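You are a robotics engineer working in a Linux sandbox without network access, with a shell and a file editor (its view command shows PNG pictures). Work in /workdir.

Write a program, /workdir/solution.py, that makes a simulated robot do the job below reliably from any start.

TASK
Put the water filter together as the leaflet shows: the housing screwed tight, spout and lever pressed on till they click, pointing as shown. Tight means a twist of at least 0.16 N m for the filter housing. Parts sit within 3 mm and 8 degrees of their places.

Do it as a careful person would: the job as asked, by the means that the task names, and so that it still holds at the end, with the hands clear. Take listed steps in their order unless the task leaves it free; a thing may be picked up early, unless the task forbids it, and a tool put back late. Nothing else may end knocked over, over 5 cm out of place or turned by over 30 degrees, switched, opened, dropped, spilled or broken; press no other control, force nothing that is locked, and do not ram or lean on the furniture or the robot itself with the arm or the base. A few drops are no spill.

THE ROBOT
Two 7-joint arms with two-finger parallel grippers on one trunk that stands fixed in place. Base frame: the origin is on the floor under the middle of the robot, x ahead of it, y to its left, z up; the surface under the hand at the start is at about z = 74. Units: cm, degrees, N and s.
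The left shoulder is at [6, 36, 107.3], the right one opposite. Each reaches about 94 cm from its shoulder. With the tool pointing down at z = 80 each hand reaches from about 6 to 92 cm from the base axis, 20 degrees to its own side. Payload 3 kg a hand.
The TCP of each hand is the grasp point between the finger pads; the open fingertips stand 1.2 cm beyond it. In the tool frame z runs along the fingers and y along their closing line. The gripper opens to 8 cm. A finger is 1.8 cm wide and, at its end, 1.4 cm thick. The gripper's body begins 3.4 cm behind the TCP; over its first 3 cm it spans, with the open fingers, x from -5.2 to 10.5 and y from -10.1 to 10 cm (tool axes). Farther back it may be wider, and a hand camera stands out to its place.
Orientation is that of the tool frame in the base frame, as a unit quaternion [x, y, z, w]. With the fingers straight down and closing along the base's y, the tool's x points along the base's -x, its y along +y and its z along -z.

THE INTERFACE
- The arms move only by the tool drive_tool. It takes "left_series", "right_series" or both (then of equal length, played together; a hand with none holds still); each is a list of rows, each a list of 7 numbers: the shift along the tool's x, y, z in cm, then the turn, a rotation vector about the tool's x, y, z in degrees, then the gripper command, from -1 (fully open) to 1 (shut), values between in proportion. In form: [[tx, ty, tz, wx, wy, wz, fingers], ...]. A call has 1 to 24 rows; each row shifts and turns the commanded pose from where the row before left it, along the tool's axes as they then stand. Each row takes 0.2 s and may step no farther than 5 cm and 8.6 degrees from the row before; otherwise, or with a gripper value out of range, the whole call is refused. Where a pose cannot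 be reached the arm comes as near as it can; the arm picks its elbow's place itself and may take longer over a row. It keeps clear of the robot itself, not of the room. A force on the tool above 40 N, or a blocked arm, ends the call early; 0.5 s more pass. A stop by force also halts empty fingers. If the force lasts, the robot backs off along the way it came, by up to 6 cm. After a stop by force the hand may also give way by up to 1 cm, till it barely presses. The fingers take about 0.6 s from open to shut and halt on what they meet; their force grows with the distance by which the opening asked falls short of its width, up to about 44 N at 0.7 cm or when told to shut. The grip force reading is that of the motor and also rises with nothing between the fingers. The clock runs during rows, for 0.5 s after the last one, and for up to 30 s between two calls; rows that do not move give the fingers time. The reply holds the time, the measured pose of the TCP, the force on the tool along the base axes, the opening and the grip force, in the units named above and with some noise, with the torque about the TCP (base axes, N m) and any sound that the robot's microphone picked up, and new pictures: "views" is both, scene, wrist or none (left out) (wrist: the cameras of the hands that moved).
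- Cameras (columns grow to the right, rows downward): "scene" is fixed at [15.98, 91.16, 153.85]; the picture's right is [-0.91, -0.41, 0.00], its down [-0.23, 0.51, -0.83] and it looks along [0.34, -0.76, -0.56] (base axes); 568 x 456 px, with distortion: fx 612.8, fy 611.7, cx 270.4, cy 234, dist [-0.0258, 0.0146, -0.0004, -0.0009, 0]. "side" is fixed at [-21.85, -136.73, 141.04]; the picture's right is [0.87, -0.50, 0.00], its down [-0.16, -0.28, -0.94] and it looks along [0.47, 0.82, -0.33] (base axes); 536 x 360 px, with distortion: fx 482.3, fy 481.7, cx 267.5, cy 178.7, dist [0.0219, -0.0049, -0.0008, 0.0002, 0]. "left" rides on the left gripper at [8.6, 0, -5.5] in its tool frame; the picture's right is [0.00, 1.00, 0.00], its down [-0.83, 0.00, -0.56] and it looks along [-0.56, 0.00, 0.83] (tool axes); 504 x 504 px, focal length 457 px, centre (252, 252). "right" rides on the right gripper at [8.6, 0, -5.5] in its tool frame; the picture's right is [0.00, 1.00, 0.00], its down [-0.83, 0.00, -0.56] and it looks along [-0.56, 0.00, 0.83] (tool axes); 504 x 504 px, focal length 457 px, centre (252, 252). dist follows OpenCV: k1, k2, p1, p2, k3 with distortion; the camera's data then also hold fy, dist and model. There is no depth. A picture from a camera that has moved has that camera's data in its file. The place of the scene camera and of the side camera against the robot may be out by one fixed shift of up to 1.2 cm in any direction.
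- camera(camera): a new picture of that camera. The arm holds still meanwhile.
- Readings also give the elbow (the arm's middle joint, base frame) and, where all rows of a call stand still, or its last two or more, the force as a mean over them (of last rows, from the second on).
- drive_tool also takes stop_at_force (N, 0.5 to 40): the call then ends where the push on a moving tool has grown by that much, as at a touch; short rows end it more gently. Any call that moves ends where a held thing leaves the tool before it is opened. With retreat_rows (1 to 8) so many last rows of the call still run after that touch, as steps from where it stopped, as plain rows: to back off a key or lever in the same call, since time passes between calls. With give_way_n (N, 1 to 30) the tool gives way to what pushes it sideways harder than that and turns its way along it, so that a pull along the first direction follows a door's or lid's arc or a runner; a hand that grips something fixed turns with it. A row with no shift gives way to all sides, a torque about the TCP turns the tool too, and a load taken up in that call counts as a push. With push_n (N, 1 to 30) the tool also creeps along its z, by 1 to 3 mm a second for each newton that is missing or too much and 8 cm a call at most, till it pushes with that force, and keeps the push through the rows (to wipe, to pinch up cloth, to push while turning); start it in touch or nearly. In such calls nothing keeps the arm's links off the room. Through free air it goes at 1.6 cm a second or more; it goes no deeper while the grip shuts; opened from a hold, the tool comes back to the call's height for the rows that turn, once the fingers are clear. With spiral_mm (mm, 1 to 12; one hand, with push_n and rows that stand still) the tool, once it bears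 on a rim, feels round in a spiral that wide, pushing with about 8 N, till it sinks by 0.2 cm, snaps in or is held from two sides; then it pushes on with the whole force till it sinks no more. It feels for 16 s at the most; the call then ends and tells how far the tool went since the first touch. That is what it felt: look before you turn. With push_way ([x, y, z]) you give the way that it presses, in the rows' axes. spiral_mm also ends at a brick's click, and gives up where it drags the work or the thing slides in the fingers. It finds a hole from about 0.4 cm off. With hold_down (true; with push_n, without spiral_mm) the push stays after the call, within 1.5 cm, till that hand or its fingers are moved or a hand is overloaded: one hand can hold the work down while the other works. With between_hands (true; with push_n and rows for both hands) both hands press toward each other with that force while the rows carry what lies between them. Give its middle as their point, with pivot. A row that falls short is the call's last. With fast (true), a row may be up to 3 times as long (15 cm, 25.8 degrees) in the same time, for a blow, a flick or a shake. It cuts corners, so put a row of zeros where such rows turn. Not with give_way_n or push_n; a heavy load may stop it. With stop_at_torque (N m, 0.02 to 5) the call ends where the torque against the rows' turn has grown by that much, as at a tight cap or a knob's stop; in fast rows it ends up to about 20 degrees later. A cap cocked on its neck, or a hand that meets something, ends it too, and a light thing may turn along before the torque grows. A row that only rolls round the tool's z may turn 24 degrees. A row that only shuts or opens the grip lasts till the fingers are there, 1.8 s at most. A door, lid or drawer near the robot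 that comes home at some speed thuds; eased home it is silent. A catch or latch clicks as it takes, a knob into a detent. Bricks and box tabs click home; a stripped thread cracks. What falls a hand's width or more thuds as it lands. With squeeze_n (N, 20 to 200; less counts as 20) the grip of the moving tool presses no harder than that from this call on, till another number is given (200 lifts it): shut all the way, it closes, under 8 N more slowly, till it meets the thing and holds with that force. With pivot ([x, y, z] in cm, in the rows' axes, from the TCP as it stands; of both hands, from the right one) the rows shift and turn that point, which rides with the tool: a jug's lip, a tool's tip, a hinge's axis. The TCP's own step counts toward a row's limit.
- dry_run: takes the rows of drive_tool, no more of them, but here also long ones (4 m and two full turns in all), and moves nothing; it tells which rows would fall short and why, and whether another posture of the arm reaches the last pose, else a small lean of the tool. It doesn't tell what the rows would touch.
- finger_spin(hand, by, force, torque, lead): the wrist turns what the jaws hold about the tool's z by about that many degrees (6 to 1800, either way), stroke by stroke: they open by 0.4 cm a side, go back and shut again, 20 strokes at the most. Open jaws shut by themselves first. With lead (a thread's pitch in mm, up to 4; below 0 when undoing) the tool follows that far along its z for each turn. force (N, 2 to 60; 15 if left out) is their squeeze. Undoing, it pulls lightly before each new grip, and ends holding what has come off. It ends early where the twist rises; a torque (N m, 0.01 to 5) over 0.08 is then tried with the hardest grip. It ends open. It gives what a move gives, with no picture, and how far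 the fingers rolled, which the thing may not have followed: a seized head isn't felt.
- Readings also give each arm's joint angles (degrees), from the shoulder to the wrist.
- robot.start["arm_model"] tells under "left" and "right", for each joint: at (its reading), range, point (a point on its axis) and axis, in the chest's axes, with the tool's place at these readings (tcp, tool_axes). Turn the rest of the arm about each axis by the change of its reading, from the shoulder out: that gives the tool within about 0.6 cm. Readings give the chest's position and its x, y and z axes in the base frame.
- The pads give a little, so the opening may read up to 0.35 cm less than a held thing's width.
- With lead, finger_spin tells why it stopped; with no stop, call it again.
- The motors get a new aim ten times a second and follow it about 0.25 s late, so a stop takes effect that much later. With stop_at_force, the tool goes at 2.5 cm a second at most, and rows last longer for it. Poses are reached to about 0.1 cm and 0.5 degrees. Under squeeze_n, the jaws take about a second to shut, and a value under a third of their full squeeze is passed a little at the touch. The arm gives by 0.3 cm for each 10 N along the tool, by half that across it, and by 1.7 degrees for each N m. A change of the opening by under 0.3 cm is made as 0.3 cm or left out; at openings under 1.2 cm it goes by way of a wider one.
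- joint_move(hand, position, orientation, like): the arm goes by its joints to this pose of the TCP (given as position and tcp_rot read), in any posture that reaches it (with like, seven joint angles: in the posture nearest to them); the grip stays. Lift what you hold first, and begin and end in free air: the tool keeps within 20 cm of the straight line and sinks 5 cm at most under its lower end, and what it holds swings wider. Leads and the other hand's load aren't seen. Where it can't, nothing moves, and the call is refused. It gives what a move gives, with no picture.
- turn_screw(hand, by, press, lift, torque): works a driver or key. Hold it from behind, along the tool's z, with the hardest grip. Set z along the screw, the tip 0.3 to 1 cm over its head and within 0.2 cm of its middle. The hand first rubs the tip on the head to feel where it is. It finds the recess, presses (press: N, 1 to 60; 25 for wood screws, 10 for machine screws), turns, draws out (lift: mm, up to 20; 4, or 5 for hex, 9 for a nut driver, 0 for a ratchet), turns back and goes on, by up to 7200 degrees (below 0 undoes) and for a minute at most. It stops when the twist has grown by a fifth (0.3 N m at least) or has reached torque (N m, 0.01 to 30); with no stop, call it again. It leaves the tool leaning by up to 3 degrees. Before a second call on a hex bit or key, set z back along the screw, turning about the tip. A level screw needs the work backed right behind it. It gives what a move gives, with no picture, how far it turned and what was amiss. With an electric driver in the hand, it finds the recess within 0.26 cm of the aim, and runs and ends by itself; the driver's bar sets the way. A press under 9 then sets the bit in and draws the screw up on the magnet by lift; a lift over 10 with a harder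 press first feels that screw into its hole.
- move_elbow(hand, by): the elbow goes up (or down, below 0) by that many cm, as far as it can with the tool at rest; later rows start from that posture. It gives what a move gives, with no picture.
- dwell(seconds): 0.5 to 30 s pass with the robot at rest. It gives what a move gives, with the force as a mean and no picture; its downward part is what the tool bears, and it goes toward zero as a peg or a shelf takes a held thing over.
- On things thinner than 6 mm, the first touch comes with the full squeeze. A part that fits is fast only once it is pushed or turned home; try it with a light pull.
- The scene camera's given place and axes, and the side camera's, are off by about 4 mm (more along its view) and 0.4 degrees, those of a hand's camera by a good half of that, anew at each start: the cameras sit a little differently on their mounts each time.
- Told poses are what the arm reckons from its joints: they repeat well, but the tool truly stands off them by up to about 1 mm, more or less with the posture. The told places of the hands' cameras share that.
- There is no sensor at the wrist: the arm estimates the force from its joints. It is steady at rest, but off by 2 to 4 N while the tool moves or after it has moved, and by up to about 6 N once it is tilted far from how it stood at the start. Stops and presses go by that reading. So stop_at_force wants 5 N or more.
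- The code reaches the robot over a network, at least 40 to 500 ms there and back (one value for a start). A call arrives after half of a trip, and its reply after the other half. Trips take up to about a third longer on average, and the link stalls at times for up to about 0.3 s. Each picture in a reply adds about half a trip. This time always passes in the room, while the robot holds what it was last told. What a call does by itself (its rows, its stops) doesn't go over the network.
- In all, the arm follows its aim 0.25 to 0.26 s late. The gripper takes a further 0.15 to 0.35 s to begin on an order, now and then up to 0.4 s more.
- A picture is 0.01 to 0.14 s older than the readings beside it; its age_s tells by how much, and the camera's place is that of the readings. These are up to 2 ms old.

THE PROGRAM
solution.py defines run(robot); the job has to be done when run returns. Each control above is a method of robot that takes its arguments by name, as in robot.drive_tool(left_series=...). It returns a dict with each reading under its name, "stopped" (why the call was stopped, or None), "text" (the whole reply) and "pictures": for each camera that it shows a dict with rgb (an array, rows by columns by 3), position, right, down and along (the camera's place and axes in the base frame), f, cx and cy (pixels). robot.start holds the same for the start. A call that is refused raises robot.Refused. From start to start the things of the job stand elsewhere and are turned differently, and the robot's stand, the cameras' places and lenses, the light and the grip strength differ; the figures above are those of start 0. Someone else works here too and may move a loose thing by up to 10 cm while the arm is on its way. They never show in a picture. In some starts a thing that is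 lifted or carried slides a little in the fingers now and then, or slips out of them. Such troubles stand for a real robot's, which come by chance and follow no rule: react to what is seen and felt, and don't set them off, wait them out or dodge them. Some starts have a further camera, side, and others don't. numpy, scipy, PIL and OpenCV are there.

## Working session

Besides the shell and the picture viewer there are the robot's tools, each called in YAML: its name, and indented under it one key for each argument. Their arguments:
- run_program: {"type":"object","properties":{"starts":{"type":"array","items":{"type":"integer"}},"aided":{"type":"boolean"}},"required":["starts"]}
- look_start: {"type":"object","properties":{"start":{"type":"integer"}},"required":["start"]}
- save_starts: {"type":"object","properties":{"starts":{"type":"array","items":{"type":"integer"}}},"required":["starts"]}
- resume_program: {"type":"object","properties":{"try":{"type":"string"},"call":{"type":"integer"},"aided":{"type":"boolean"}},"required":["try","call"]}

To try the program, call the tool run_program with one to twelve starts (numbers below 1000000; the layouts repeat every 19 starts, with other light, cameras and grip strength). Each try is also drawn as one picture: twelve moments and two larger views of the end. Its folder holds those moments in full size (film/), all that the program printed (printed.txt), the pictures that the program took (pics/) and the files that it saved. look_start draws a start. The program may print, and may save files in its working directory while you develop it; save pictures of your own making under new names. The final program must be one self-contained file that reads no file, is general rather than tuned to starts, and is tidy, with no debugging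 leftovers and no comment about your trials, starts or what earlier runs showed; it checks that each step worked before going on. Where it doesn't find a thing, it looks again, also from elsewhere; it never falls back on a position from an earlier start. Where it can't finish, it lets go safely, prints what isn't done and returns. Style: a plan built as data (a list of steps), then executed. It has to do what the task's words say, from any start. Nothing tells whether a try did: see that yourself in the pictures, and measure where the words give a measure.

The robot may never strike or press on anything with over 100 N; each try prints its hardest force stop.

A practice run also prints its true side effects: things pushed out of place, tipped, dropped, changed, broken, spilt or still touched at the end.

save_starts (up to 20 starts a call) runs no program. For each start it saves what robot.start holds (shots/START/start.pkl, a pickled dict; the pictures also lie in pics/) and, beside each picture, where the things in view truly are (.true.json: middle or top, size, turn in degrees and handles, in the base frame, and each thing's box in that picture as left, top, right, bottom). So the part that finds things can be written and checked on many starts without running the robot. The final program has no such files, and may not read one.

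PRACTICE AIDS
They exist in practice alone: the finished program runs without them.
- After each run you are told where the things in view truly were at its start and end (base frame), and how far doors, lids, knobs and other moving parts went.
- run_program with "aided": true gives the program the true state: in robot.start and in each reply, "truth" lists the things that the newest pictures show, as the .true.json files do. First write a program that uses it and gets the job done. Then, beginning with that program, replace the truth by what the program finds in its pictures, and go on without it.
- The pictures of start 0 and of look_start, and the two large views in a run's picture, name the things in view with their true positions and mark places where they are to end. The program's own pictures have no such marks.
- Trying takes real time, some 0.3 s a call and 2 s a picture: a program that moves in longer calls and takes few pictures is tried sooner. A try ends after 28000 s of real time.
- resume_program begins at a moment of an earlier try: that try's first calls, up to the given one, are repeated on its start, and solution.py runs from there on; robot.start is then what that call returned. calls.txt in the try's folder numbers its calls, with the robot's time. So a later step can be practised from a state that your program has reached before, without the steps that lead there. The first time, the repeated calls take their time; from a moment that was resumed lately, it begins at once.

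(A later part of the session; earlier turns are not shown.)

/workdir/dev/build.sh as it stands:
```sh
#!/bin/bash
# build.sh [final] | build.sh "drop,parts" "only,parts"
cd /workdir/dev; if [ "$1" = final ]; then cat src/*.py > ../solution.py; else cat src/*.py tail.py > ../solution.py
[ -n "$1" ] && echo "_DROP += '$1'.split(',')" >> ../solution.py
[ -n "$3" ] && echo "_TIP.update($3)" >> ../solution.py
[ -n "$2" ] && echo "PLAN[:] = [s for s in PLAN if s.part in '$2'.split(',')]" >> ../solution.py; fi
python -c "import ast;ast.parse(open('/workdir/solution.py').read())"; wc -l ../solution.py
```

```bash
cd /workdir/dev && sed -n 1,340p src/i_job.py
```

```text
# ---------------------------------------------------------------- the plan

class Put(NamedTuple):
    """Putting one part in its place."""
    part: str
    seat: np.ndarray        # the part's pose in the frame of the base
    grips: list
    equals: list            # turns after which the part is the same
    looks: tuple            # heights over the seat at which part and seat are compared; nothing touches above the last
    lower_to: float = 0.0   # height over the seat to which it is lowered
    short_by: float = 0.3   # how far above that it may come to a stop
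    pushes: tuple = (6, 12)  # N with which it is lowered straight, before it feels round for the way in
    clicks: bool = False    # whether it is then pressed home, or let go
    centre_on: str = None   # a seated part whose top guides this one
    squeeze: float = 9.0    # how far the jaws are asked to shut beyond the part's width
    topples: tuple = ()     # turns in which a part that has fallen over is let go, to topple into a better pose

    @property
    def let_go_at(self):
        return 0.0 if self.clicks else self.lower_to

    def in_a_crowd(self):
        """The same step with the jaws opened less, and more turns of the hand to choose from."""
        yaws = (0, -5, 5) if KINDS[self.part].round else (0,)
        return self._replace(grips=[grip._replace(slack=0.9) for grip in self.grips],
                             equals=[equal @ turn(Z, yaw) for equal in self.equals for yaw in yaws])

    def __str__(self):
        return f"press the {self.part} on till it clicks" if self.clicks else f"put the {self.part} on"


class Tighten(NamedTuple):
    """Screwing a part down by its knob, pressing on it so that the base does not turn along."""
    part: str
    seat: np.ndarray        # the part's pose in the frame of the base, before the first turn
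    knob: Grip
    pitch: float            # cm a turn
    travel: float           # cm from where the thread takes to where the part bears
    push: float             # N
    twist: float            # N m

    def __str__(self):
        return f"screw the {self.part} tight"


SPINS = [turn(Z, spin) for spin in range(0, 360, 15)]


def either_way_up(height):
    return SPINS + [shift(z=height) @ UPSIDE_DOWN @ spin for spin in SPINS]


def spare_grips(shape, height, width, tilts, **more):
    """Grips for standing a part up or getting it out of a crowd."""
    return grips(shape, height, width, tilts=tilts, for_seating=False, **more)


def across_spout(height, tilts, axis=UPRIGHT, cost=1.0):
    """Grips with the fingertips on the tube of a spout that lies on its side."""
    found = spare_grips(SPOUT, height, 0.9, tilts, spins=(90, 270), depth=0.85, cost=cost, axis=axis)
    return [grip._replace(back_out=2.5) for grip in found]


def along_lever(height, tilts, inward=0.0):
    """Grips from the tip of the lever's arm to the back of its hub, for turning it over."""
    return [grip for side in (1, -1)
            for grip in spare_grips(LEVER, height, 4.5, tilts, spins=(0, 180), depth=0.5, cost=1.0,
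                                    axis=turn(Z, side * DROOP) @ shift(-side * inward, -1.0))]


def on_arch(bend):
    return shift(2.7, 0, 8.6) @ turn(Y, bend) @ shift(-2.7)


ASIDE = (-30, -15, 15, 30)
ON_THREAD = POST @ shift(z=3.4)

PLAN = [
    Put("seal", POST @ shift(z=2.6),
        grips(SEAL, 1.05, 2.6)
        + spare_grips(SEAL, 0.9, 2.6, (-47, 60, 90), depth=0.5)
        + spare_grips(SEAL, 1.2, 2.6, ASIDE),
        either_way_up(1.2), looks=(5.3, 3.7), lower_to=1.45, short_by=1.4, pushes=(6,), squeeze=0.35,
        topples=(turn(Y, 20),)),
    Put("cartridge", POST @ shift(z=3.8),
        grips(CARTRIDGE, 4.2, 3.4)
        + spare_grips(CARTRIDGE, 5.9, 3.4, (-45, -50))
        + spare_grips(CARTRIDGE, 5.9, 3.4, (0, -70, -90) + ASIDE, cost=1.0),
        either_way_up(7.3), looks=(4.2, 2.5)),
    Put("sleeve", POST @ shift(z=2.6),
        grips(SLEEVE, 5.4, 5.0)
        + spare_grips(SLEEVE, 6.8, 5.0, (-45, -55))
        + spare_grips(SLEEVE, 7.2, 5.0, (0, -70, -90) + ASIDE, cost=1.0),
        either_way_up(8.4), looks=(10.8, 9.0), centre_on="cartridge"),
    Put("stopper", POST @ shift(z=10.1),
        grips(STOPPER, 2.4, 1.8)
        + spare_grips(STOPPER, 2.7, 1.8, ASIDE, cost=1.0)
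        + spare_grips(STOPPER, 1.17, 4.8, (-95, 108, -140, 150), depth=0.5, cost=1.0),
        SPINS, looks=(3.6, 1.6), centre_on="cartridge", topples=(turn(Y, 62), turn(Y, 135))),
    Put("housing", ON_THREAD,
        grips(HOUSING, 12.2, 3.8)
        + spare_grips(HOUSING, 12.35, 3.8, (-45, -55, -65, -78, -90), depth=0.5)
        + spare_grips(HOUSING, 12.35, 3.8, (45, 55, 65), depth=0.5, cost=0.7)
        + spare_grips(HOUSING, 9.0, 7.0, (-55, -70), depth=0.8, cost=2.0)
        + spare_grips(HOUSING, 6.0, 7.0, (-90, 90), depth=0.8, cost=2.0),
        SPINS, looks=(11.2, 1.1)),
    Tighten("housing", ON_THREAD, first(grips(HOUSING, 12.4, 3.8)), pitch=0.3, travel=0.75, push=16, twist=0.3),
    Put("spout", IN_SOCKET,
        grips(SPOUT, 8.4, 0.9, tilts=(0, -6, 6, -12, 12))
        + grips(SPOUT, 8.4, 0.9, spins=(-15, 15, 165, 195), tilts=(0, -12, 12), cost=2.0)
        + [grip for height in (4.3, 5.6, 7.0) for grip in across_spout(height, (-90, 62, 70, 78, 90))]
        + [grip for height in (4.3, 5.6) for grip in across_spout(height, (-55, -62), cost=2.5)]
        + [grip for bend in (0, 45, 90, 135, 180) for grip in across_spout(0, (-90, -70, 70, 90), on_arch(bend))],
        [UPRIGHT], looks=(4.0, 2.1), lower_to=0.25, clicks=True),
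    Put("lever", STEM @ shift(z=3.15),
        grips(LEVER, 1.35, 2.5, spins=range(0, 360, 6), tilts=(-35, -30, -25, 0, 15, 20, 25, 30))
        + along_lever(1.25, (-47, 60))
        + along_lever(1.2, (-90, 90), inward=0.42)
        + along_lever(0.55, (-137, 150, 180), inward=0.35),
        [UPRIGHT], looks=(3.8, 1.6), lower_to=0.3, short_by=0.25, clicks=True,
        topples=tuple(turn(X, DROOP * (abs(tip) > 90)) @ turn(Y, tip) for tip in (20, -20, 106, -106))),
]

STATIONS = [[(34, 33, 20), (34, 6, 20), (52, 16, 14)],
            [(30, 18, 8), (44, 42, 10), (50, 4, 4), (54, 28, 8)]]
LIFT = 2.2
FOUND, STILL_THERE, SITS = 1.1, 0.85, 0.7
MOST_ROUNDS, MOST_TROUBLES, MOST_STROKES = 30, 8, 30


def station(x, y, pitch, height=50.0):
    """The tool pose that holds the camera over a point of the table, pitched forward."""
    return shift(x, y, TABLE + height) @ turn(Y, -pitch) @ DOWN @ turn(Z, 90) @ inverse(CAMERA)


# ---------------------------------------------------------------- carrying it out

class Job:
    def __init__(self, robot):
        self.arms = {side: Arm(robot, side) for side in ("left", "right")}
        self.things, self.seated, self.unsure = {}, [], set(KINDS)
        self.top, self.leaflets, self.clutter = np.zeros(GROUND.shape[:2], bool), [], np.zeros((0, 3))
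        self.sought, self.misses, self.shunned, self.turned, self.faults = set(), {}, [], 0.0, []

    # -- knowing where things are

    def others(self, *names):
        return [thing for name, thing in self.things.items() if name not in names]

    def room(self, *without, leeway=0.0):
        return Room(self.others(*without) + self.leaflets, self.clutter, self.shunned, leeway)

    def note(self, name, thing):
        """Record where a thing is. What is seated rides with the base."""
        if name == "base" and self.seated:
            motion = thing.pose @ inverse(self.things["base"].pose)
            self.things.update({part: self.things[part].moved(motion) for part in self.seated})
        self.things[name] = thing
        self.unsure.discard(name)

    def note_miss(self, name):
        """Record that a thing did not show from close by. After two such looks the place is ruled out."""
        here = around(self.things[name].middle, 3)
        self.misses[name] = self.misses.get(name, 0) + here
        if self.misses[name][here].max(initial=0) >= 2:
            del self.things[name]

    def views_from(self, arm, poses):
        """Pictures from those of the tool poses that the arm can get to."""
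        views = []
        for pose in filter(arm.reaches, poses):
            with contextlib.suppress(Blocked):
                self.swing(self.use(arm), pose)
                views.append(arm.look())
                views[-1].in_front += [arm.held] if arm.load else []
        return views

    def survey(self, places):
        """Look over the whole table with both hands."""
        views = [view for side, sign in (("left", 1), ("right", -1))
                 for view in self.views_from(self.arms[side], [station(x, sign * y, pitch) for x, y, pitch in places])]
        if not views:
            raise Trouble("no hand gets over the table")
        search = Search(views, [])
        self.top |= search.table_top()
        self.leaflets = self.leaflets or search.leaflets(self.top)
        search.account_for(*self.leaflets)
        self.recognise(search, self.top)
        self.clutter = search.clutter(self.top)

    def recognise(self, search, area):
        """Check the things that the views should show, and search the area for those that are missing."""
        loose = [name for name in KINDS if name not in self.seated]
        for name in loose:
            thing = self.things.get(name)
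            if thing is not None and any(view.shows(view.project(thing.hull)).mean() > 0.8 for view in search.views):
                score, seen = Search(search.views, self.others(name)).judge(thing)
                self.unsure.add(name)
                if score > FOUND:
                    self.note(name, seen)
        search.account_for(*self.others(*self.unsure))
        for name in [name for name in loose if name in self.unsure]:
            score, thing = 0.0, None
            if name == "spout" and "stand" not in self.unsure:
                in_stand = Thing(SPOUT, self.things["stand"].pose @ IN_STAND)
                self.things.setdefault(name, in_stand)
                score, thing = search.judge(in_stand)
            if score < STILL_THERE:
                score, thing = search.find(KINDS[name], area & (self.misses.get(name, 0) < 2))
                if score < FOUND:
                    continue
            self.note(name, thing)
            search.account_for(thing)

    def look_near(self, name):
        """Look from above round the place where the thing was last."""
        x, y, _ = self.things[name].middle
        arm = self.arms["left" if y > 0 else "right"]
        views = self.views_from(arm, [station(np.clip(x - 14, 30, 54), y + side, 16, 44) for side in (-7, 7)])
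        if views:
            self.recognise(Search(views, self.leaflets), self.top & around((x, y, TABLE), 25))

    def look_for(self, name):
        """Look where the thing was last, then over the whole table, then from other places."""
        self.sought.add(name)
        if name in self.things:
            self.look_near(name)
        for places in STATIONS:
            if name in self.unsure:
                self.survey(places)
        if name in self.unsure:
            self.misses.pop(name, None)
            raise Trouble(f"the {name} is not to be seen")

    # -- getting about

    @property
    def holder(self):
        return next((arm for arm in self.arms.values() if arm.load), None)

    def use(self, arm):
        """Get the other arm out of this one's way."""
        for other in self.arms.values():
            if other is not arm and distance(other.aim, other.park) > 3:
                self.swing(other, other.park)
        return arm

    def swing(self, arm, goal):
        """Go to the goal by the joints, high above everything."""
        if not self.top.any() and arm.aim[2, 3] < CRUISE + 9:
            arm.line(at_level(arm.aim, CRUISE + 10))
        up, down, joints = way_by_joints(arm, goal, self.room())
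        arm.follow(up)
        arm.jump(down[0], joints)
        arm.follow(down[1:])

    def carry_to(self, arm, place):
        """Bring what the arm holds to the place, low over the table if it can be."""
        goal = place @ inverse(arm.load.pose)
        path = way_by_rows(self.use(arm), goal, self.room())
        if path is None:
            self.swing(arm, goal)
        else:
            arm.follow(path)

    def stops(self, step, here):
        """Poses in which a part can be let go on its way: the most upright first, and of those the nearest."""
        kind, leaning = KINDS[step.part], lean(here.pose)
        tips = [tip for tip in kind.tips if tip is UPRIGHT
                or (abs(lean(tip) - leaning) < 30 if kind.round else tip[2, :3] @ here.pose[2, :3] > 0.5)]
        tips = sorted(tips + [tip for tip in step.topples if lean(tip) < leaning - 20], key=lean)
        in_socket = range(-120, 141, 20) if step.part == "spout" else ()
        stops = [self.things["base"].pose @ IN_SOCKET @ turn(Z, yaw) for yaw in in_socket]
        inland = cv2.distanceTransform(self.top.astype(np.uint8), cv2.DIST_L2, 3) * CELL > 8
        spots = GROUND[::8, ::8][inland[::8, ::8]]
        spots = spots[np.argsort(np.linalg.norm(spots - here.middle, axis=1))]
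        taken = np.vstack([self.room(step.part).points, self.clutter])[:, :2]
        free = np.array([np.linalg.norm(taken - spot[:2], axis=1).min() for spot in spots])
        for tip in tips:
            rest = resting(kind.shape, tip)[0]
            roomy = spots[free > np.abs(carry(rest, kind.shape.hull)[:, :2]).max() + 3.5]
            yaws = [0] if kind.round and tip is UPRIGHT else range(0, 360, 60)
            stops += [frame(spot) @ turn(Z, yaw) @ rest for spot in roomy[:48 // len(yaws)] for yaw in yaws]
        return stops

    # -- taking a part

    def see_closely(self, name, view, pose):
        """The part in a close view, or None. One that had to be searched for may lie otherwise than it seemed."""
        kind, search, sought = KINDS[name], Search([view], self.others(name)), name in self.sought
        score, thing = search.judge(Thing(kind.shape, pose), np.array([0.3, 0.3, 0.02, 0.2, 0.2, 3.0]))
        if not kind.round:
            score, thing = search.judge_turn(thing)
        if sought:
            score, thing = max([(score, thing), search.find(kind, around(thing.middle, 4))], key=first)
        if score < STILL_THERE - 0.15 * sought:
            return None
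        return right_way_up(thing, view) if sought and name == "lever" else thing

    def take(self, step, leg):
        """Go to the part and look at it from close by. If it lies as planned for, grip it and lift it a little."""
        arm, name, grip = self.use(leg.arm), step.part, leg.grip
        self.swing(arm, raised(leg.start @ grip.tool, LOOK_FROM))
        arm.grip = grip
        arm.let_go()
        thing = self.see_closely(name, arm.look(), leg.start)
        if thing is None:
            self.unsure.add(name)
            self.note_miss(name)
            raise Trouble(f"the {name} is not where it was")
        thing = Thing(thing.shape, min(thing.pose @ step.equals, key=functools.partial(angle, leg.start)))
        self.note(name, thing)
        if angle(thing.pose, leg.start) > 15 or distance(thing.pose, leg.start) > 2:
            return
        self.unsure.add(name)
        tool = thing.pose @ grip.tool
        tool = raised(tool, max(TABLE + 0.12 - lowest(tool, hand(arm.width))[0], 0))
        arm.line(raised(tool, LOOK_FROM - 2.5))
        if arm.feel_to(tool, 8, 0.25) > (0.3 if grip.for_seating else 0.55):
            raise Trouble(f"the hand met something on its way to the {name}")
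        arm.close_on(name, step.squeeze)
        self.unsure.remove(name)
        del self.things[name]
        load = Thing(rubber_seal(arm.width + 0.04) if name == "seal" else thing.shape, inverse(arm.aim) @ thing.pose)
        arm.load = load.moved(shift(y=-carry(load.pose, carry(grip.tool, PAD_MIDDLE * Z))[1]))
        if name == "spout" and lean(thing.pose) < 10:
            self.draw_out(step, arm)
        else:
            arm.line(raised(arm.aim, LIFT), stride=0.75)
            self.see_load(arm, arm.look())

    def draw_out(self, step, arm):
        """Set the spout upright in its hole, so that it does not jam, and see that the stand stays behind."""
        peg = carry(arm.held.pose, 0.7 * Z)
        upright = frame(peg - 0.7 * Z) @ turn(Z, heading(arm.held.pose)) @ inverse(arm.load.pose)
        arm.follow(between(arm.aim, upright, swing=1.0) + between(upright, raised(upright, LIFT), stride=0.4))
        view = arm.look()
        self.see_load(arm, view)
```

```bash
cd /workdir/dev && sed -n 341,700p src/i_job.py
```

```text
        if "stand" not in self.unsure and distance(self.things["stand"].pose, upright) < 4:
            search = Search([view], self.others("stand") + [arm.held])
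            stays, comes = [search.judge(self.things["stand"].moved(shift(z=z))) for z in (0, LIFT)]
            if comes[0] > stays[0]:
                arm.feel_to(upright, 6)
                self.release(step, arm, arm.held.pose)
                raise Trouble("the stand came up with the spout")
            self.note("stand", stays[1])

    def see_load(self, arm, view):
        """Find how the part sits in the fingers now: as before, or slid or swung in them."""
        hinge, search = arm.aim @ shift(z=PAD_MIDDLE), Search([view], self.others())
        score, kept = search.judge(arm.held, np.array([0.06, 0.02, 0.01, 0.5, 0.7, 1.5]), hinge)
        loose = np.array([0.25, 0.03, 0.3, 0.6, 5.0, 2.0])
        guesses = [arm.held.moved(shift(z=-drop)) for drop in (0, 0.8, 1.6, 2.4)]
        better, slid = max([search.judge(guess, loose, hinge) for guess in guesses], key=first)
        pinched = Thing(Fingers(arm.width), arm.aim).gap(slid.skin).min() < 0.2
        if pinched and better > max(score + (0.08 if distance(slid.pose, kept.pose) > 0.25 else 0.18), STILL_THERE):
            score, kept = better, slid
        arm.load = kept.moved(inverse(arm.aim))
        return score

    # -- putting it down

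    def seat_of(self, step):
        seat = self.things["base"].pose @ step.seat
        if step.centre_on:
            guide = self.things[step.centre_on]
            seat[:2, 3] = carry(guide.pose, guide.shape.hull[:, 2].max() * Z)[:2]
        return seat

    def see_base(self, view, doubt, *in_front):
        """Find the base in a close view."""
        thing, support = fit(self.things["base"], [view], self.others("base") + list(in_front),
                             np.array([doubt, doubt, 0, 0, 0, 5 * doubt]))
        if support < 0.3:
            self.unsure.add("base")
            raise Trouble("the base is not where it was")
        self.note("base", thing)

    def tool_for(self, step, arm, place):
        """The tool pose that puts the held part at the place, with no needless turn of a round one."""
        if KINDS[step.part].round:
            place = place @ turn(Z, -heading(inverse(arm.held.pose) @ place))
        return place @ inverse(arm.load.pose)

    def release(self, step, arm, place):
        """Let go of the part, which then rests at the place, and leave it: backward if it overhangs a finger."""
        self.note(step.part, Thing(KINDS[step.part].shape, place))
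        arm.let_go()
        if arm.grip.back_out:
            arm.line(arm.aim @ shift(z=-arm.grip.back_out), stride=1.0)
        arm.line(raised(arm.aim, LOOK_FROM), stride=1.5)

    def set_down(self, step, leg):
        """Rest the part at a stop and let go of it."""
        arm = leg.arm
        if step.part == "spout" and lean(leg.end) < 10:
            self.insert(step._replace(seat=inverse(self.things["base"].pose) @ leg.end, short_by=0.8), leg)
        else:
            self.carry_to(arm, raised(leg.end, 2.0))
            self.see_load(arm, arm.look())
            tool = self.tool_for(step, arm, leg.end)
            arm.line(raised(tool, 1.2))
            arm.feel_to(raised(tool, -0.3), 5, 0.12)
        self.release(step, arm, leg.end)
        if step.topples:
            self.unsure.add(step.part)

    def compare(self, step, arm, doubt):
        """See the held part and its seat in one picture. Gives the part's pose in the frame of the seat."""
        view = arm.look()
        self.see_base(view, doubt, arm.held)
        self.see_load(arm, view)
        return inverse(self.seat_of(step)) @ arm.held.pose

    def line_up(self, step, arm):
        """Compare part and seat in pictures from lower and lower, till the part is right above it."""
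        self.compare(step, arm, 0.35)
        for height in step.looks[-1:] * 3:
            tool = raised(self.tool_for(step, arm, self.seat_of(step)), height)
            arm.line(at_level(tool, max(tool[2, 3], arm.aim[2, 3] - 0.5)))
            if arm.aim[2, 3] > tool[2, 3] + 0.05 and arm.feel_to(tool, 6, 0.25) > 0.3:
                raise Trouble(f"the {step.part} met something above its seat")
            miss = self.compare(step, arm, 0.12)
            if np.linalg.norm(miss[:2, 3]) < 0.1 and lean(arm.held.pose) < 1.0:
                return

    def insert(self, step, leg):
        """Carry the part over its seat, line it up and lower it, feeling for the way in if it meets a rim."""
        arm = leg.arm
        self.carry_to(arm, raised(leg.end, step.looks[0] - step.let_go_at))
        self.line_up(step, arm)
        tool = self.tool_for(step, arm, self.seat_of(step))
        arm.line(raised(tool, step.looks[-1] - 0.1))
        goal = raised(tool, step.lower_to)
        if all(arm.feel_to(goal, force, 0.15) > min(step.short_by, 0.3) for force in step.pushes):
            arm.feel_for_hole()
        if arm.pose[2, 3] > goal[2, 3] + step.short_by:
            raise Trouble(f"the {step.part} does not go down to its seat")

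    def point_right(self, step, arm):
        """Let go of the part, which stands loose on its seat, to see which way it points; then turn it as need be."""
        self.release(step, arm, raised(self.seat_of(step), step.lower_to))
        if not self.see_on_base(step.part, arm.look(), 0.35):
            self.unsure.add(step.part)
            raise Trouble(f"the {step.part} does not stand on its seat")
        seat = raised(self.seat_of(step), step.lower_to)
        off = heading(inverse(seat) @ self.things[step.part].pose)
        tool = seat @ turn(Z, off) @ arm.grip.tool
        arm.line(raised(tool, 2.5))
        if arm.feel_to(tool, 8, 0.25) > 0.3:
            raise Trouble(f"the hand met something on its way to the {step.part}")
        arm.close_on(step.part)
        if abs(off) > 1.5:
            arm.follow(between(arm.aim, seat @ arm.grip.tool, swing=2.0))

    def click(self, step, arm):
        """Press the part till it is heard to snap in."""
        for force in (26, 34):
            if not arm.clicked:
                arm.play([raised(arm.aim, -0.08 * k) for k in range(1, 25)], stop_at_force=force)
                arm.ease_off()

    def press_home(self, step, arm):
        """Point the part and press it in, with a new grip if it does not click."""
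        for _ in range(3):
            if not arm.clicked:
                self.point_right(step, arm)
                self.click(step, arm)
        if not arm.clicked:
            raise Trouble(f"the {step.part} does not click")

    def seat(self, step, leg):
        """Put the part on its seat, let go and look whether it sits there."""
        arm, name = leg.arm, step.part
        arm.clicked = False
        self.insert(step, leg)
        if step.clicks:
            self.press_home(step, arm)
        self.release(step, arm, self.seat_of(step))
        self.seated.append(name)
        seen = self.see_on_base(name, arm.look(), 0.35)
        off = abs(heading(inverse(self.seat_of(step)) @ self.things[name].pose))
        if step.clicks and seen and off > 8:
            self.faults.append(f"the {name} points {off:.0f} degrees off")
        if not step.clicks and not seen:
            self.rule_out_elsewhere(name)

    def see_on_base(self, name, view, doubt):
        """Find the base, and the part on it, in a close view. False if the part does not show clearly."""
        on_base = inverse(self.things["base"].pose) @ self.things[name].pose
        self.see_base(view, doubt)
        search, thing = Search([view], []), Thing(KINDS[name].shape, self.things["base"].pose @ on_base)
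        score, thing = search.judge(thing, np.array([0.08, 0.08, 0.15, 0.5, 0.5, 3.0]))
        if not KINDS[name].round:
            score, thing = search.judge_turn(thing)
        if score > SITS:
            self.note(name, thing)
        return score > SITS

    def rule_out_elsewhere(self, name):
        """A part that went on by feel but does not show clearly counts as seated if it lies nowhere around."""
        on_base = inverse(self.things["base"].pose) @ self.things[name].pose
        self.seated.remove(name)
        self.unsure.add(name)
        self.look_near(name)
        seat = self.things["base"].pose @ on_base
        if name not in self.unsure and distance(self.things[name].pose, seat) > 3:
            raise Trouble(f"the {name} has come off its seat")
        self.note(name, Thing(KINDS[name].shape, seat))
        self.seated.append(name)

    def next_leg(self, step):
        """Plan with room to spare if there is any, else with less."""
        here = self.holder.held if self.holder else self.things[step.part]
        seat, stops = raised(self.seat_of(step), step.let_go_at), self.stops(step, here)
        for way, leeway in ((step, 0.0), (step.in_a_crowd(), 0.1), (step.in_a_crowd(), 0.7)):
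            leg = plan_leg(list(self.arms.values()), way, here.pose, seat, stops, self.room(step.part, leeway=leeway))
            if leg:
                return leg
        self.survey(STATIONS[0])
        raise Trouble(f"no hand can bring the {step.part} to its seat")

    def put(self, step):
        """Do what the part needs next: look for it, take it, or put it down. True once it is seated."""
        missing = self.unsure & {"base", step.part}
        if missing:
            self.look_for(min(missing))
        elif step.part not in self.seated:
            leg = self.next_leg(step)
            self.shunned.append((leg.arm, (leg.end if self.holder else leg.start) @ leg.grip.tool))
            (self.take if not self.holder else self.seat if leg.to_seat else self.set_down)(step, leg)
            self.shunned.pop()
        return step.part in self.seated

    # -- screwing

    def screwed(self, step):
        """The pose of the part as far as it is screwed down."""
        return raised(self.things["base"].pose @ step.seat, -min(step.pitch * self.turned / 360, step.travel))

    def knob_of(self, step, arm):
        """The tool pose on the knob, with the wrist as it stands."""
        tool = self.screwed(step) @ step.knob.tool
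        return tool @ turn(Z, heading(inverse(tool) @ arm.aim))

    def go_to_knob(self, step):
        """Bring the hand that is best placed over the knob, unless one is there already. Gives its arm."""
        arm = min(self.arms.values(), key=lambda arm: distance(arm.aim, self.screwed(step)))
        if distance(arm.aim, raised(self.knob_of(step, arm), LOOK_FROM)) > 3:
            reach = Reach(list(self.arms.values()), self.screwed(step), SPINS, [step.knob], self.room(step.part))
            leg = best_leg(reach, reach, [step.knob])
            if not leg:
                raise Trouble(f"no hand can reach the knob of the {step.part}")
            arm = self.use(leg.arm)
            self.swing(arm, raised(leg.start @ step.knob.tool, LOOK_FROM))
            self.see_base(arm.look(), 0.35)
        arm.grip = step.knob
        arm.let_go()
        return arm

    def grip_anew(self, step, arm):
        """Turn the open hand back as far as the wrist goes, clear of the part, and grip the knob."""
        arm.line(raised(self.knob_of(step, arm), 0.5))
        arm.roll(12 - arm.roll_room(-1), 22)
        arm.line(self.knob_of(step, arm))
        arm.close_on(step.part)

    def stroke(self, step, arm, degrees, rate, pressing):
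        """Turn the knob while pressing on it, with a new grip if need be. True if the twist stopped the stroke."""
        if arm.roll_room(1) < 30:
            arm.play([raised(arm.aim, 0.05 * step.push * pressing)])
            arm.let_go()
            arm.aim = arm.pose
            self.grip_anew(step, arm)
        room = arm.roll_room(1)
        stopped = arm.roll(min(degrees, room - 8), rate, wait=4, push_n=step.push, stop_at_torque=step.twist)
        self.turned += room - arm.roll_room(1)
        return "torque" in str(stopped)

    def tighten(self, step):
        """Turn the part in strokes, slowly near the end, till it is down and two strokes in a row meet the twist."""
        if "base" in self.unsure:
            self.look_for("base")
        arm = self.go_to_knob(step)
        self.grip_anew(step, arm)
        expected, firm = 360 * step.travel / step.pitch, 0
        for _ in range(MOST_STROKES):
            free_run = expected - 140 - self.turned
            degrees, rate = (20, 2) if firm else (80, 4) if free_run < 30 else (min(free_run, 200), 10)
            firm = firm + 1 if self.stroke(step, arm, degrees, rate, not firm) else 0
            if firm == 2 or self.turned > expected + 400:
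                break
        if firm < 2:
            raise Trouble(f"the {step.part} does not get tight")
        if self.turned < expected - 330:
            back = min(90, arm.roll_room(-1) - 8)
            arm.roll(-back, 6)
            self.turned -= back
            raise Trouble(f"the {step.part} binds before it is down")
        self.release(step, arm, raised(self.things["base"].pose @ step.seat, -step.travel))
        self.see_on_base(step.part, arm.look(), 0.5)
        return True

    # -- going through the plan

    def back_off(self):
        """Take the hands up and away from whatever they touch."""
        for arm in self.arms.values():
            if arm.aim[2, 3] < CRUISE:
                if arm.grip and not arm.load:
                    arm.let_go()
                arm.line(raised(arm.aim, 4), stride=1.5)

    def note_drop(self, step):
        arm = self.holder
        self.things[step.part], arm.load = Thing(KINDS[step.part].shape, arm.held.pose), None
        self.unsure.add(step.part)

    def do(self, step):
        """Work at the step till it is done. After a trouble, back off and go on from what is seen then."""
        work, troubles, shaken = self.put if isinstance(step, Put) else self.tighten, [], False
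        for _ in range(MOST_ROUNDS):
            try:
                if shaken:
                    shaken = False
                    self.back_off()
                if work(step):
                    return
            except Trouble as trouble:
                if isinstance(trouble, Dropped):
                    self.note_drop(step)
                troubles, shaken = troubles + [trouble], True
                if len(troubles) == MOST_TROUBLES:
                    break
        raise Trouble(troubles[-1] if troubles else "it makes no headway")

    def put_away(self, step):
        """Rest what a hand still holds on the table, or else on whatever is under it."""
        arm = self.holder
        here = [arm.grip._replace(tool=inverse(arm.load.pose))]
        for stop in self.stops(step, arm.held):
            leg = best_leg(Hold(arm), Reach([arm], stop, step.equals, here, self.room()), here)
            if leg:
                return self.set_down(step, leg)
        arm.feel_to(raised(arm.aim, TABLE - lowest(arm.aim, arm.bodies)[0]), 6)
        return self.release(step, arm, arm.held.pose)

    def wind_up(self, step):
        """Leave the hands empty and clear of the work, as far as that can be done."""
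        chores = [self.back_off, lambda: self.holder and self.put_away(step)]
        for chore in chores + [functools.partial(self.use, arm) for arm in self.arms.values()]:
            try:
                chore()
            except Dropped:
                self.note_drop(step)
            except Trouble as trouble:
                self.faults.append(str(trouble))


def run(robot):
    job = Job(robot)
    for number, step in enumerate(PLAN):
        try:
            job.do(step)
        except Trouble as trouble:
            job.faults += [f"{step}: {trouble}"] + [str(later) for later in PLAN[number + 1:]]
            break
    job.wind_up(step)
    for fault in job.faults:
        print("Not done:", fault)
```

```bash
cd /workdir/dev && cp -r src src_041 && ./build.sh && cat sum.sh n.sh rp.py && ls /workdir /workdir/dev | head -120
```

```text
1995 ../solution.py
#!/bin/bash
# sum.sh NNN : troubles of a batch
P="TROUBLE|SLID|MOVED|REFUSED|FORCED|Error|spiral|RULE"
for d in /workdir/runs/$1_*; do r=$(basename $d); echo "== $r"; ./n.sh $r "${2:-$P}" ${3:-150} | grep -v 'SLID seal.*tilt [0-6] \|MOVED rubber seal .* 77.2\]' | head -${4:-14}; done
#!/bin/bash
# n.sh run-dir [pattern]: condensed notes
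cat /workdir/runs/$1/notes.txt | sed 's/drive_tool//; s/stopped in row//; s/stop_at_//; s/(right hand)//; s/(left hand)//; s/the torque grew by.*| heard/TQ |/; s/the force on the tool changed.*| heard/FO |/; s/heard None//; s/true yaw/Y/; s/| None//g; s/, .push_way.: [^]]*]//' | grep -E "${2:-.}" | cut -c1-${3:-230}
# replay helpers: views(run) gives View objects for all camera calls
exec(open('/workdir/dev/lib.py').read())
def load(run): return pickle.load(open(f'/workdir/runs/{run}/log.pkl','rb'))
class Done(BaseException): pass
class Replay:
    class Refused(Exception): pass
    def __init__(s,L,upto=None): s.L=L;s.k=0;s.start=L[0][2];s.upto=upto or len(L)-1
    def __getattr__(s,name):
        def call(**kw):
            s.k+=1
            if s.k>s.upto or s.L[s.k][0]!=name: raise Done((s.k,name))
            if isinstance(s.L[s.k][2],str): raise s.Refused(s.L[s.k][2])
            return s.L[s.k][2]
        return call
def views(run):
    L=load(run);R=Replay(L);A={h:Arm(R,h) for h in('left','right')};out={}
    for k,(n,kw,o) in enumerate(L):
        if isinstance(o,dict) and 'left_position' in o: last=o
        if n=='camera':
            a=A[kw['camera']];a.load=None;a.read(last);a.load=None if float(last[a.side+'_gripper_force'])<3 else 1;R.k=k-1;v=a.look();v.T={t.shape:t for t in trues([t for t in o.get('truth') or [] if 'centre' in t]).values()};v.tool=a.aim;v.o=last;v.h=a.side;v.w=a.width;out[k]=v
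    return out
/workdir:
dev
pics
runs
shots
solution.py
start0

/workdir/dev:
all.py
build.sh
c1.py
close.pkl
col.py
drops.pkl
e1.py
e2.py
e28.py
e29.py
e3.py
e30.py
e31.py
e32.py
e33.py
e34.py
e35.py
e36.py
ed.py
exp_head.py
g1.py
g2.py
g3.py
geo.py
head0.py
k1.py
k2.py
k3.py
k4.py
k5.py
k6.py
k7.py
k8.py
k9.py
leaf_all.png
lever_views.pkl
lib.py
list.py
list.txt
looks_spout.pkl
looks_spout1.pkl
m1.png
m2.png
mont.py
mountL1.npy
n.sh
o1.txt
o2.txt
old
p1.py
p1a.txt
p1b.txt
p2.py
q1.py
q10.py
q2.py
q3.py
q4.py
q5.py
q6.py
q7.py
q8.py
q9.py
r1.py
r10.py
r11.py
r2.py
r3.py
r4.py
r5.py
r6.py
r7.py
r8.py
r9.py
rp.py
s1.py
s2.py
s3.py
s4.py
src
src_027
src_035
src_036
src_041
src_v1
sum.sh
t1.py
t2.py
t3.py
t4.py
t5.py
t6.py
t7.py
t8.py
t9.py
tail.py
u1.py
u2.py
u3.py
u4.py
v0.py
x1.py
x2.py
```

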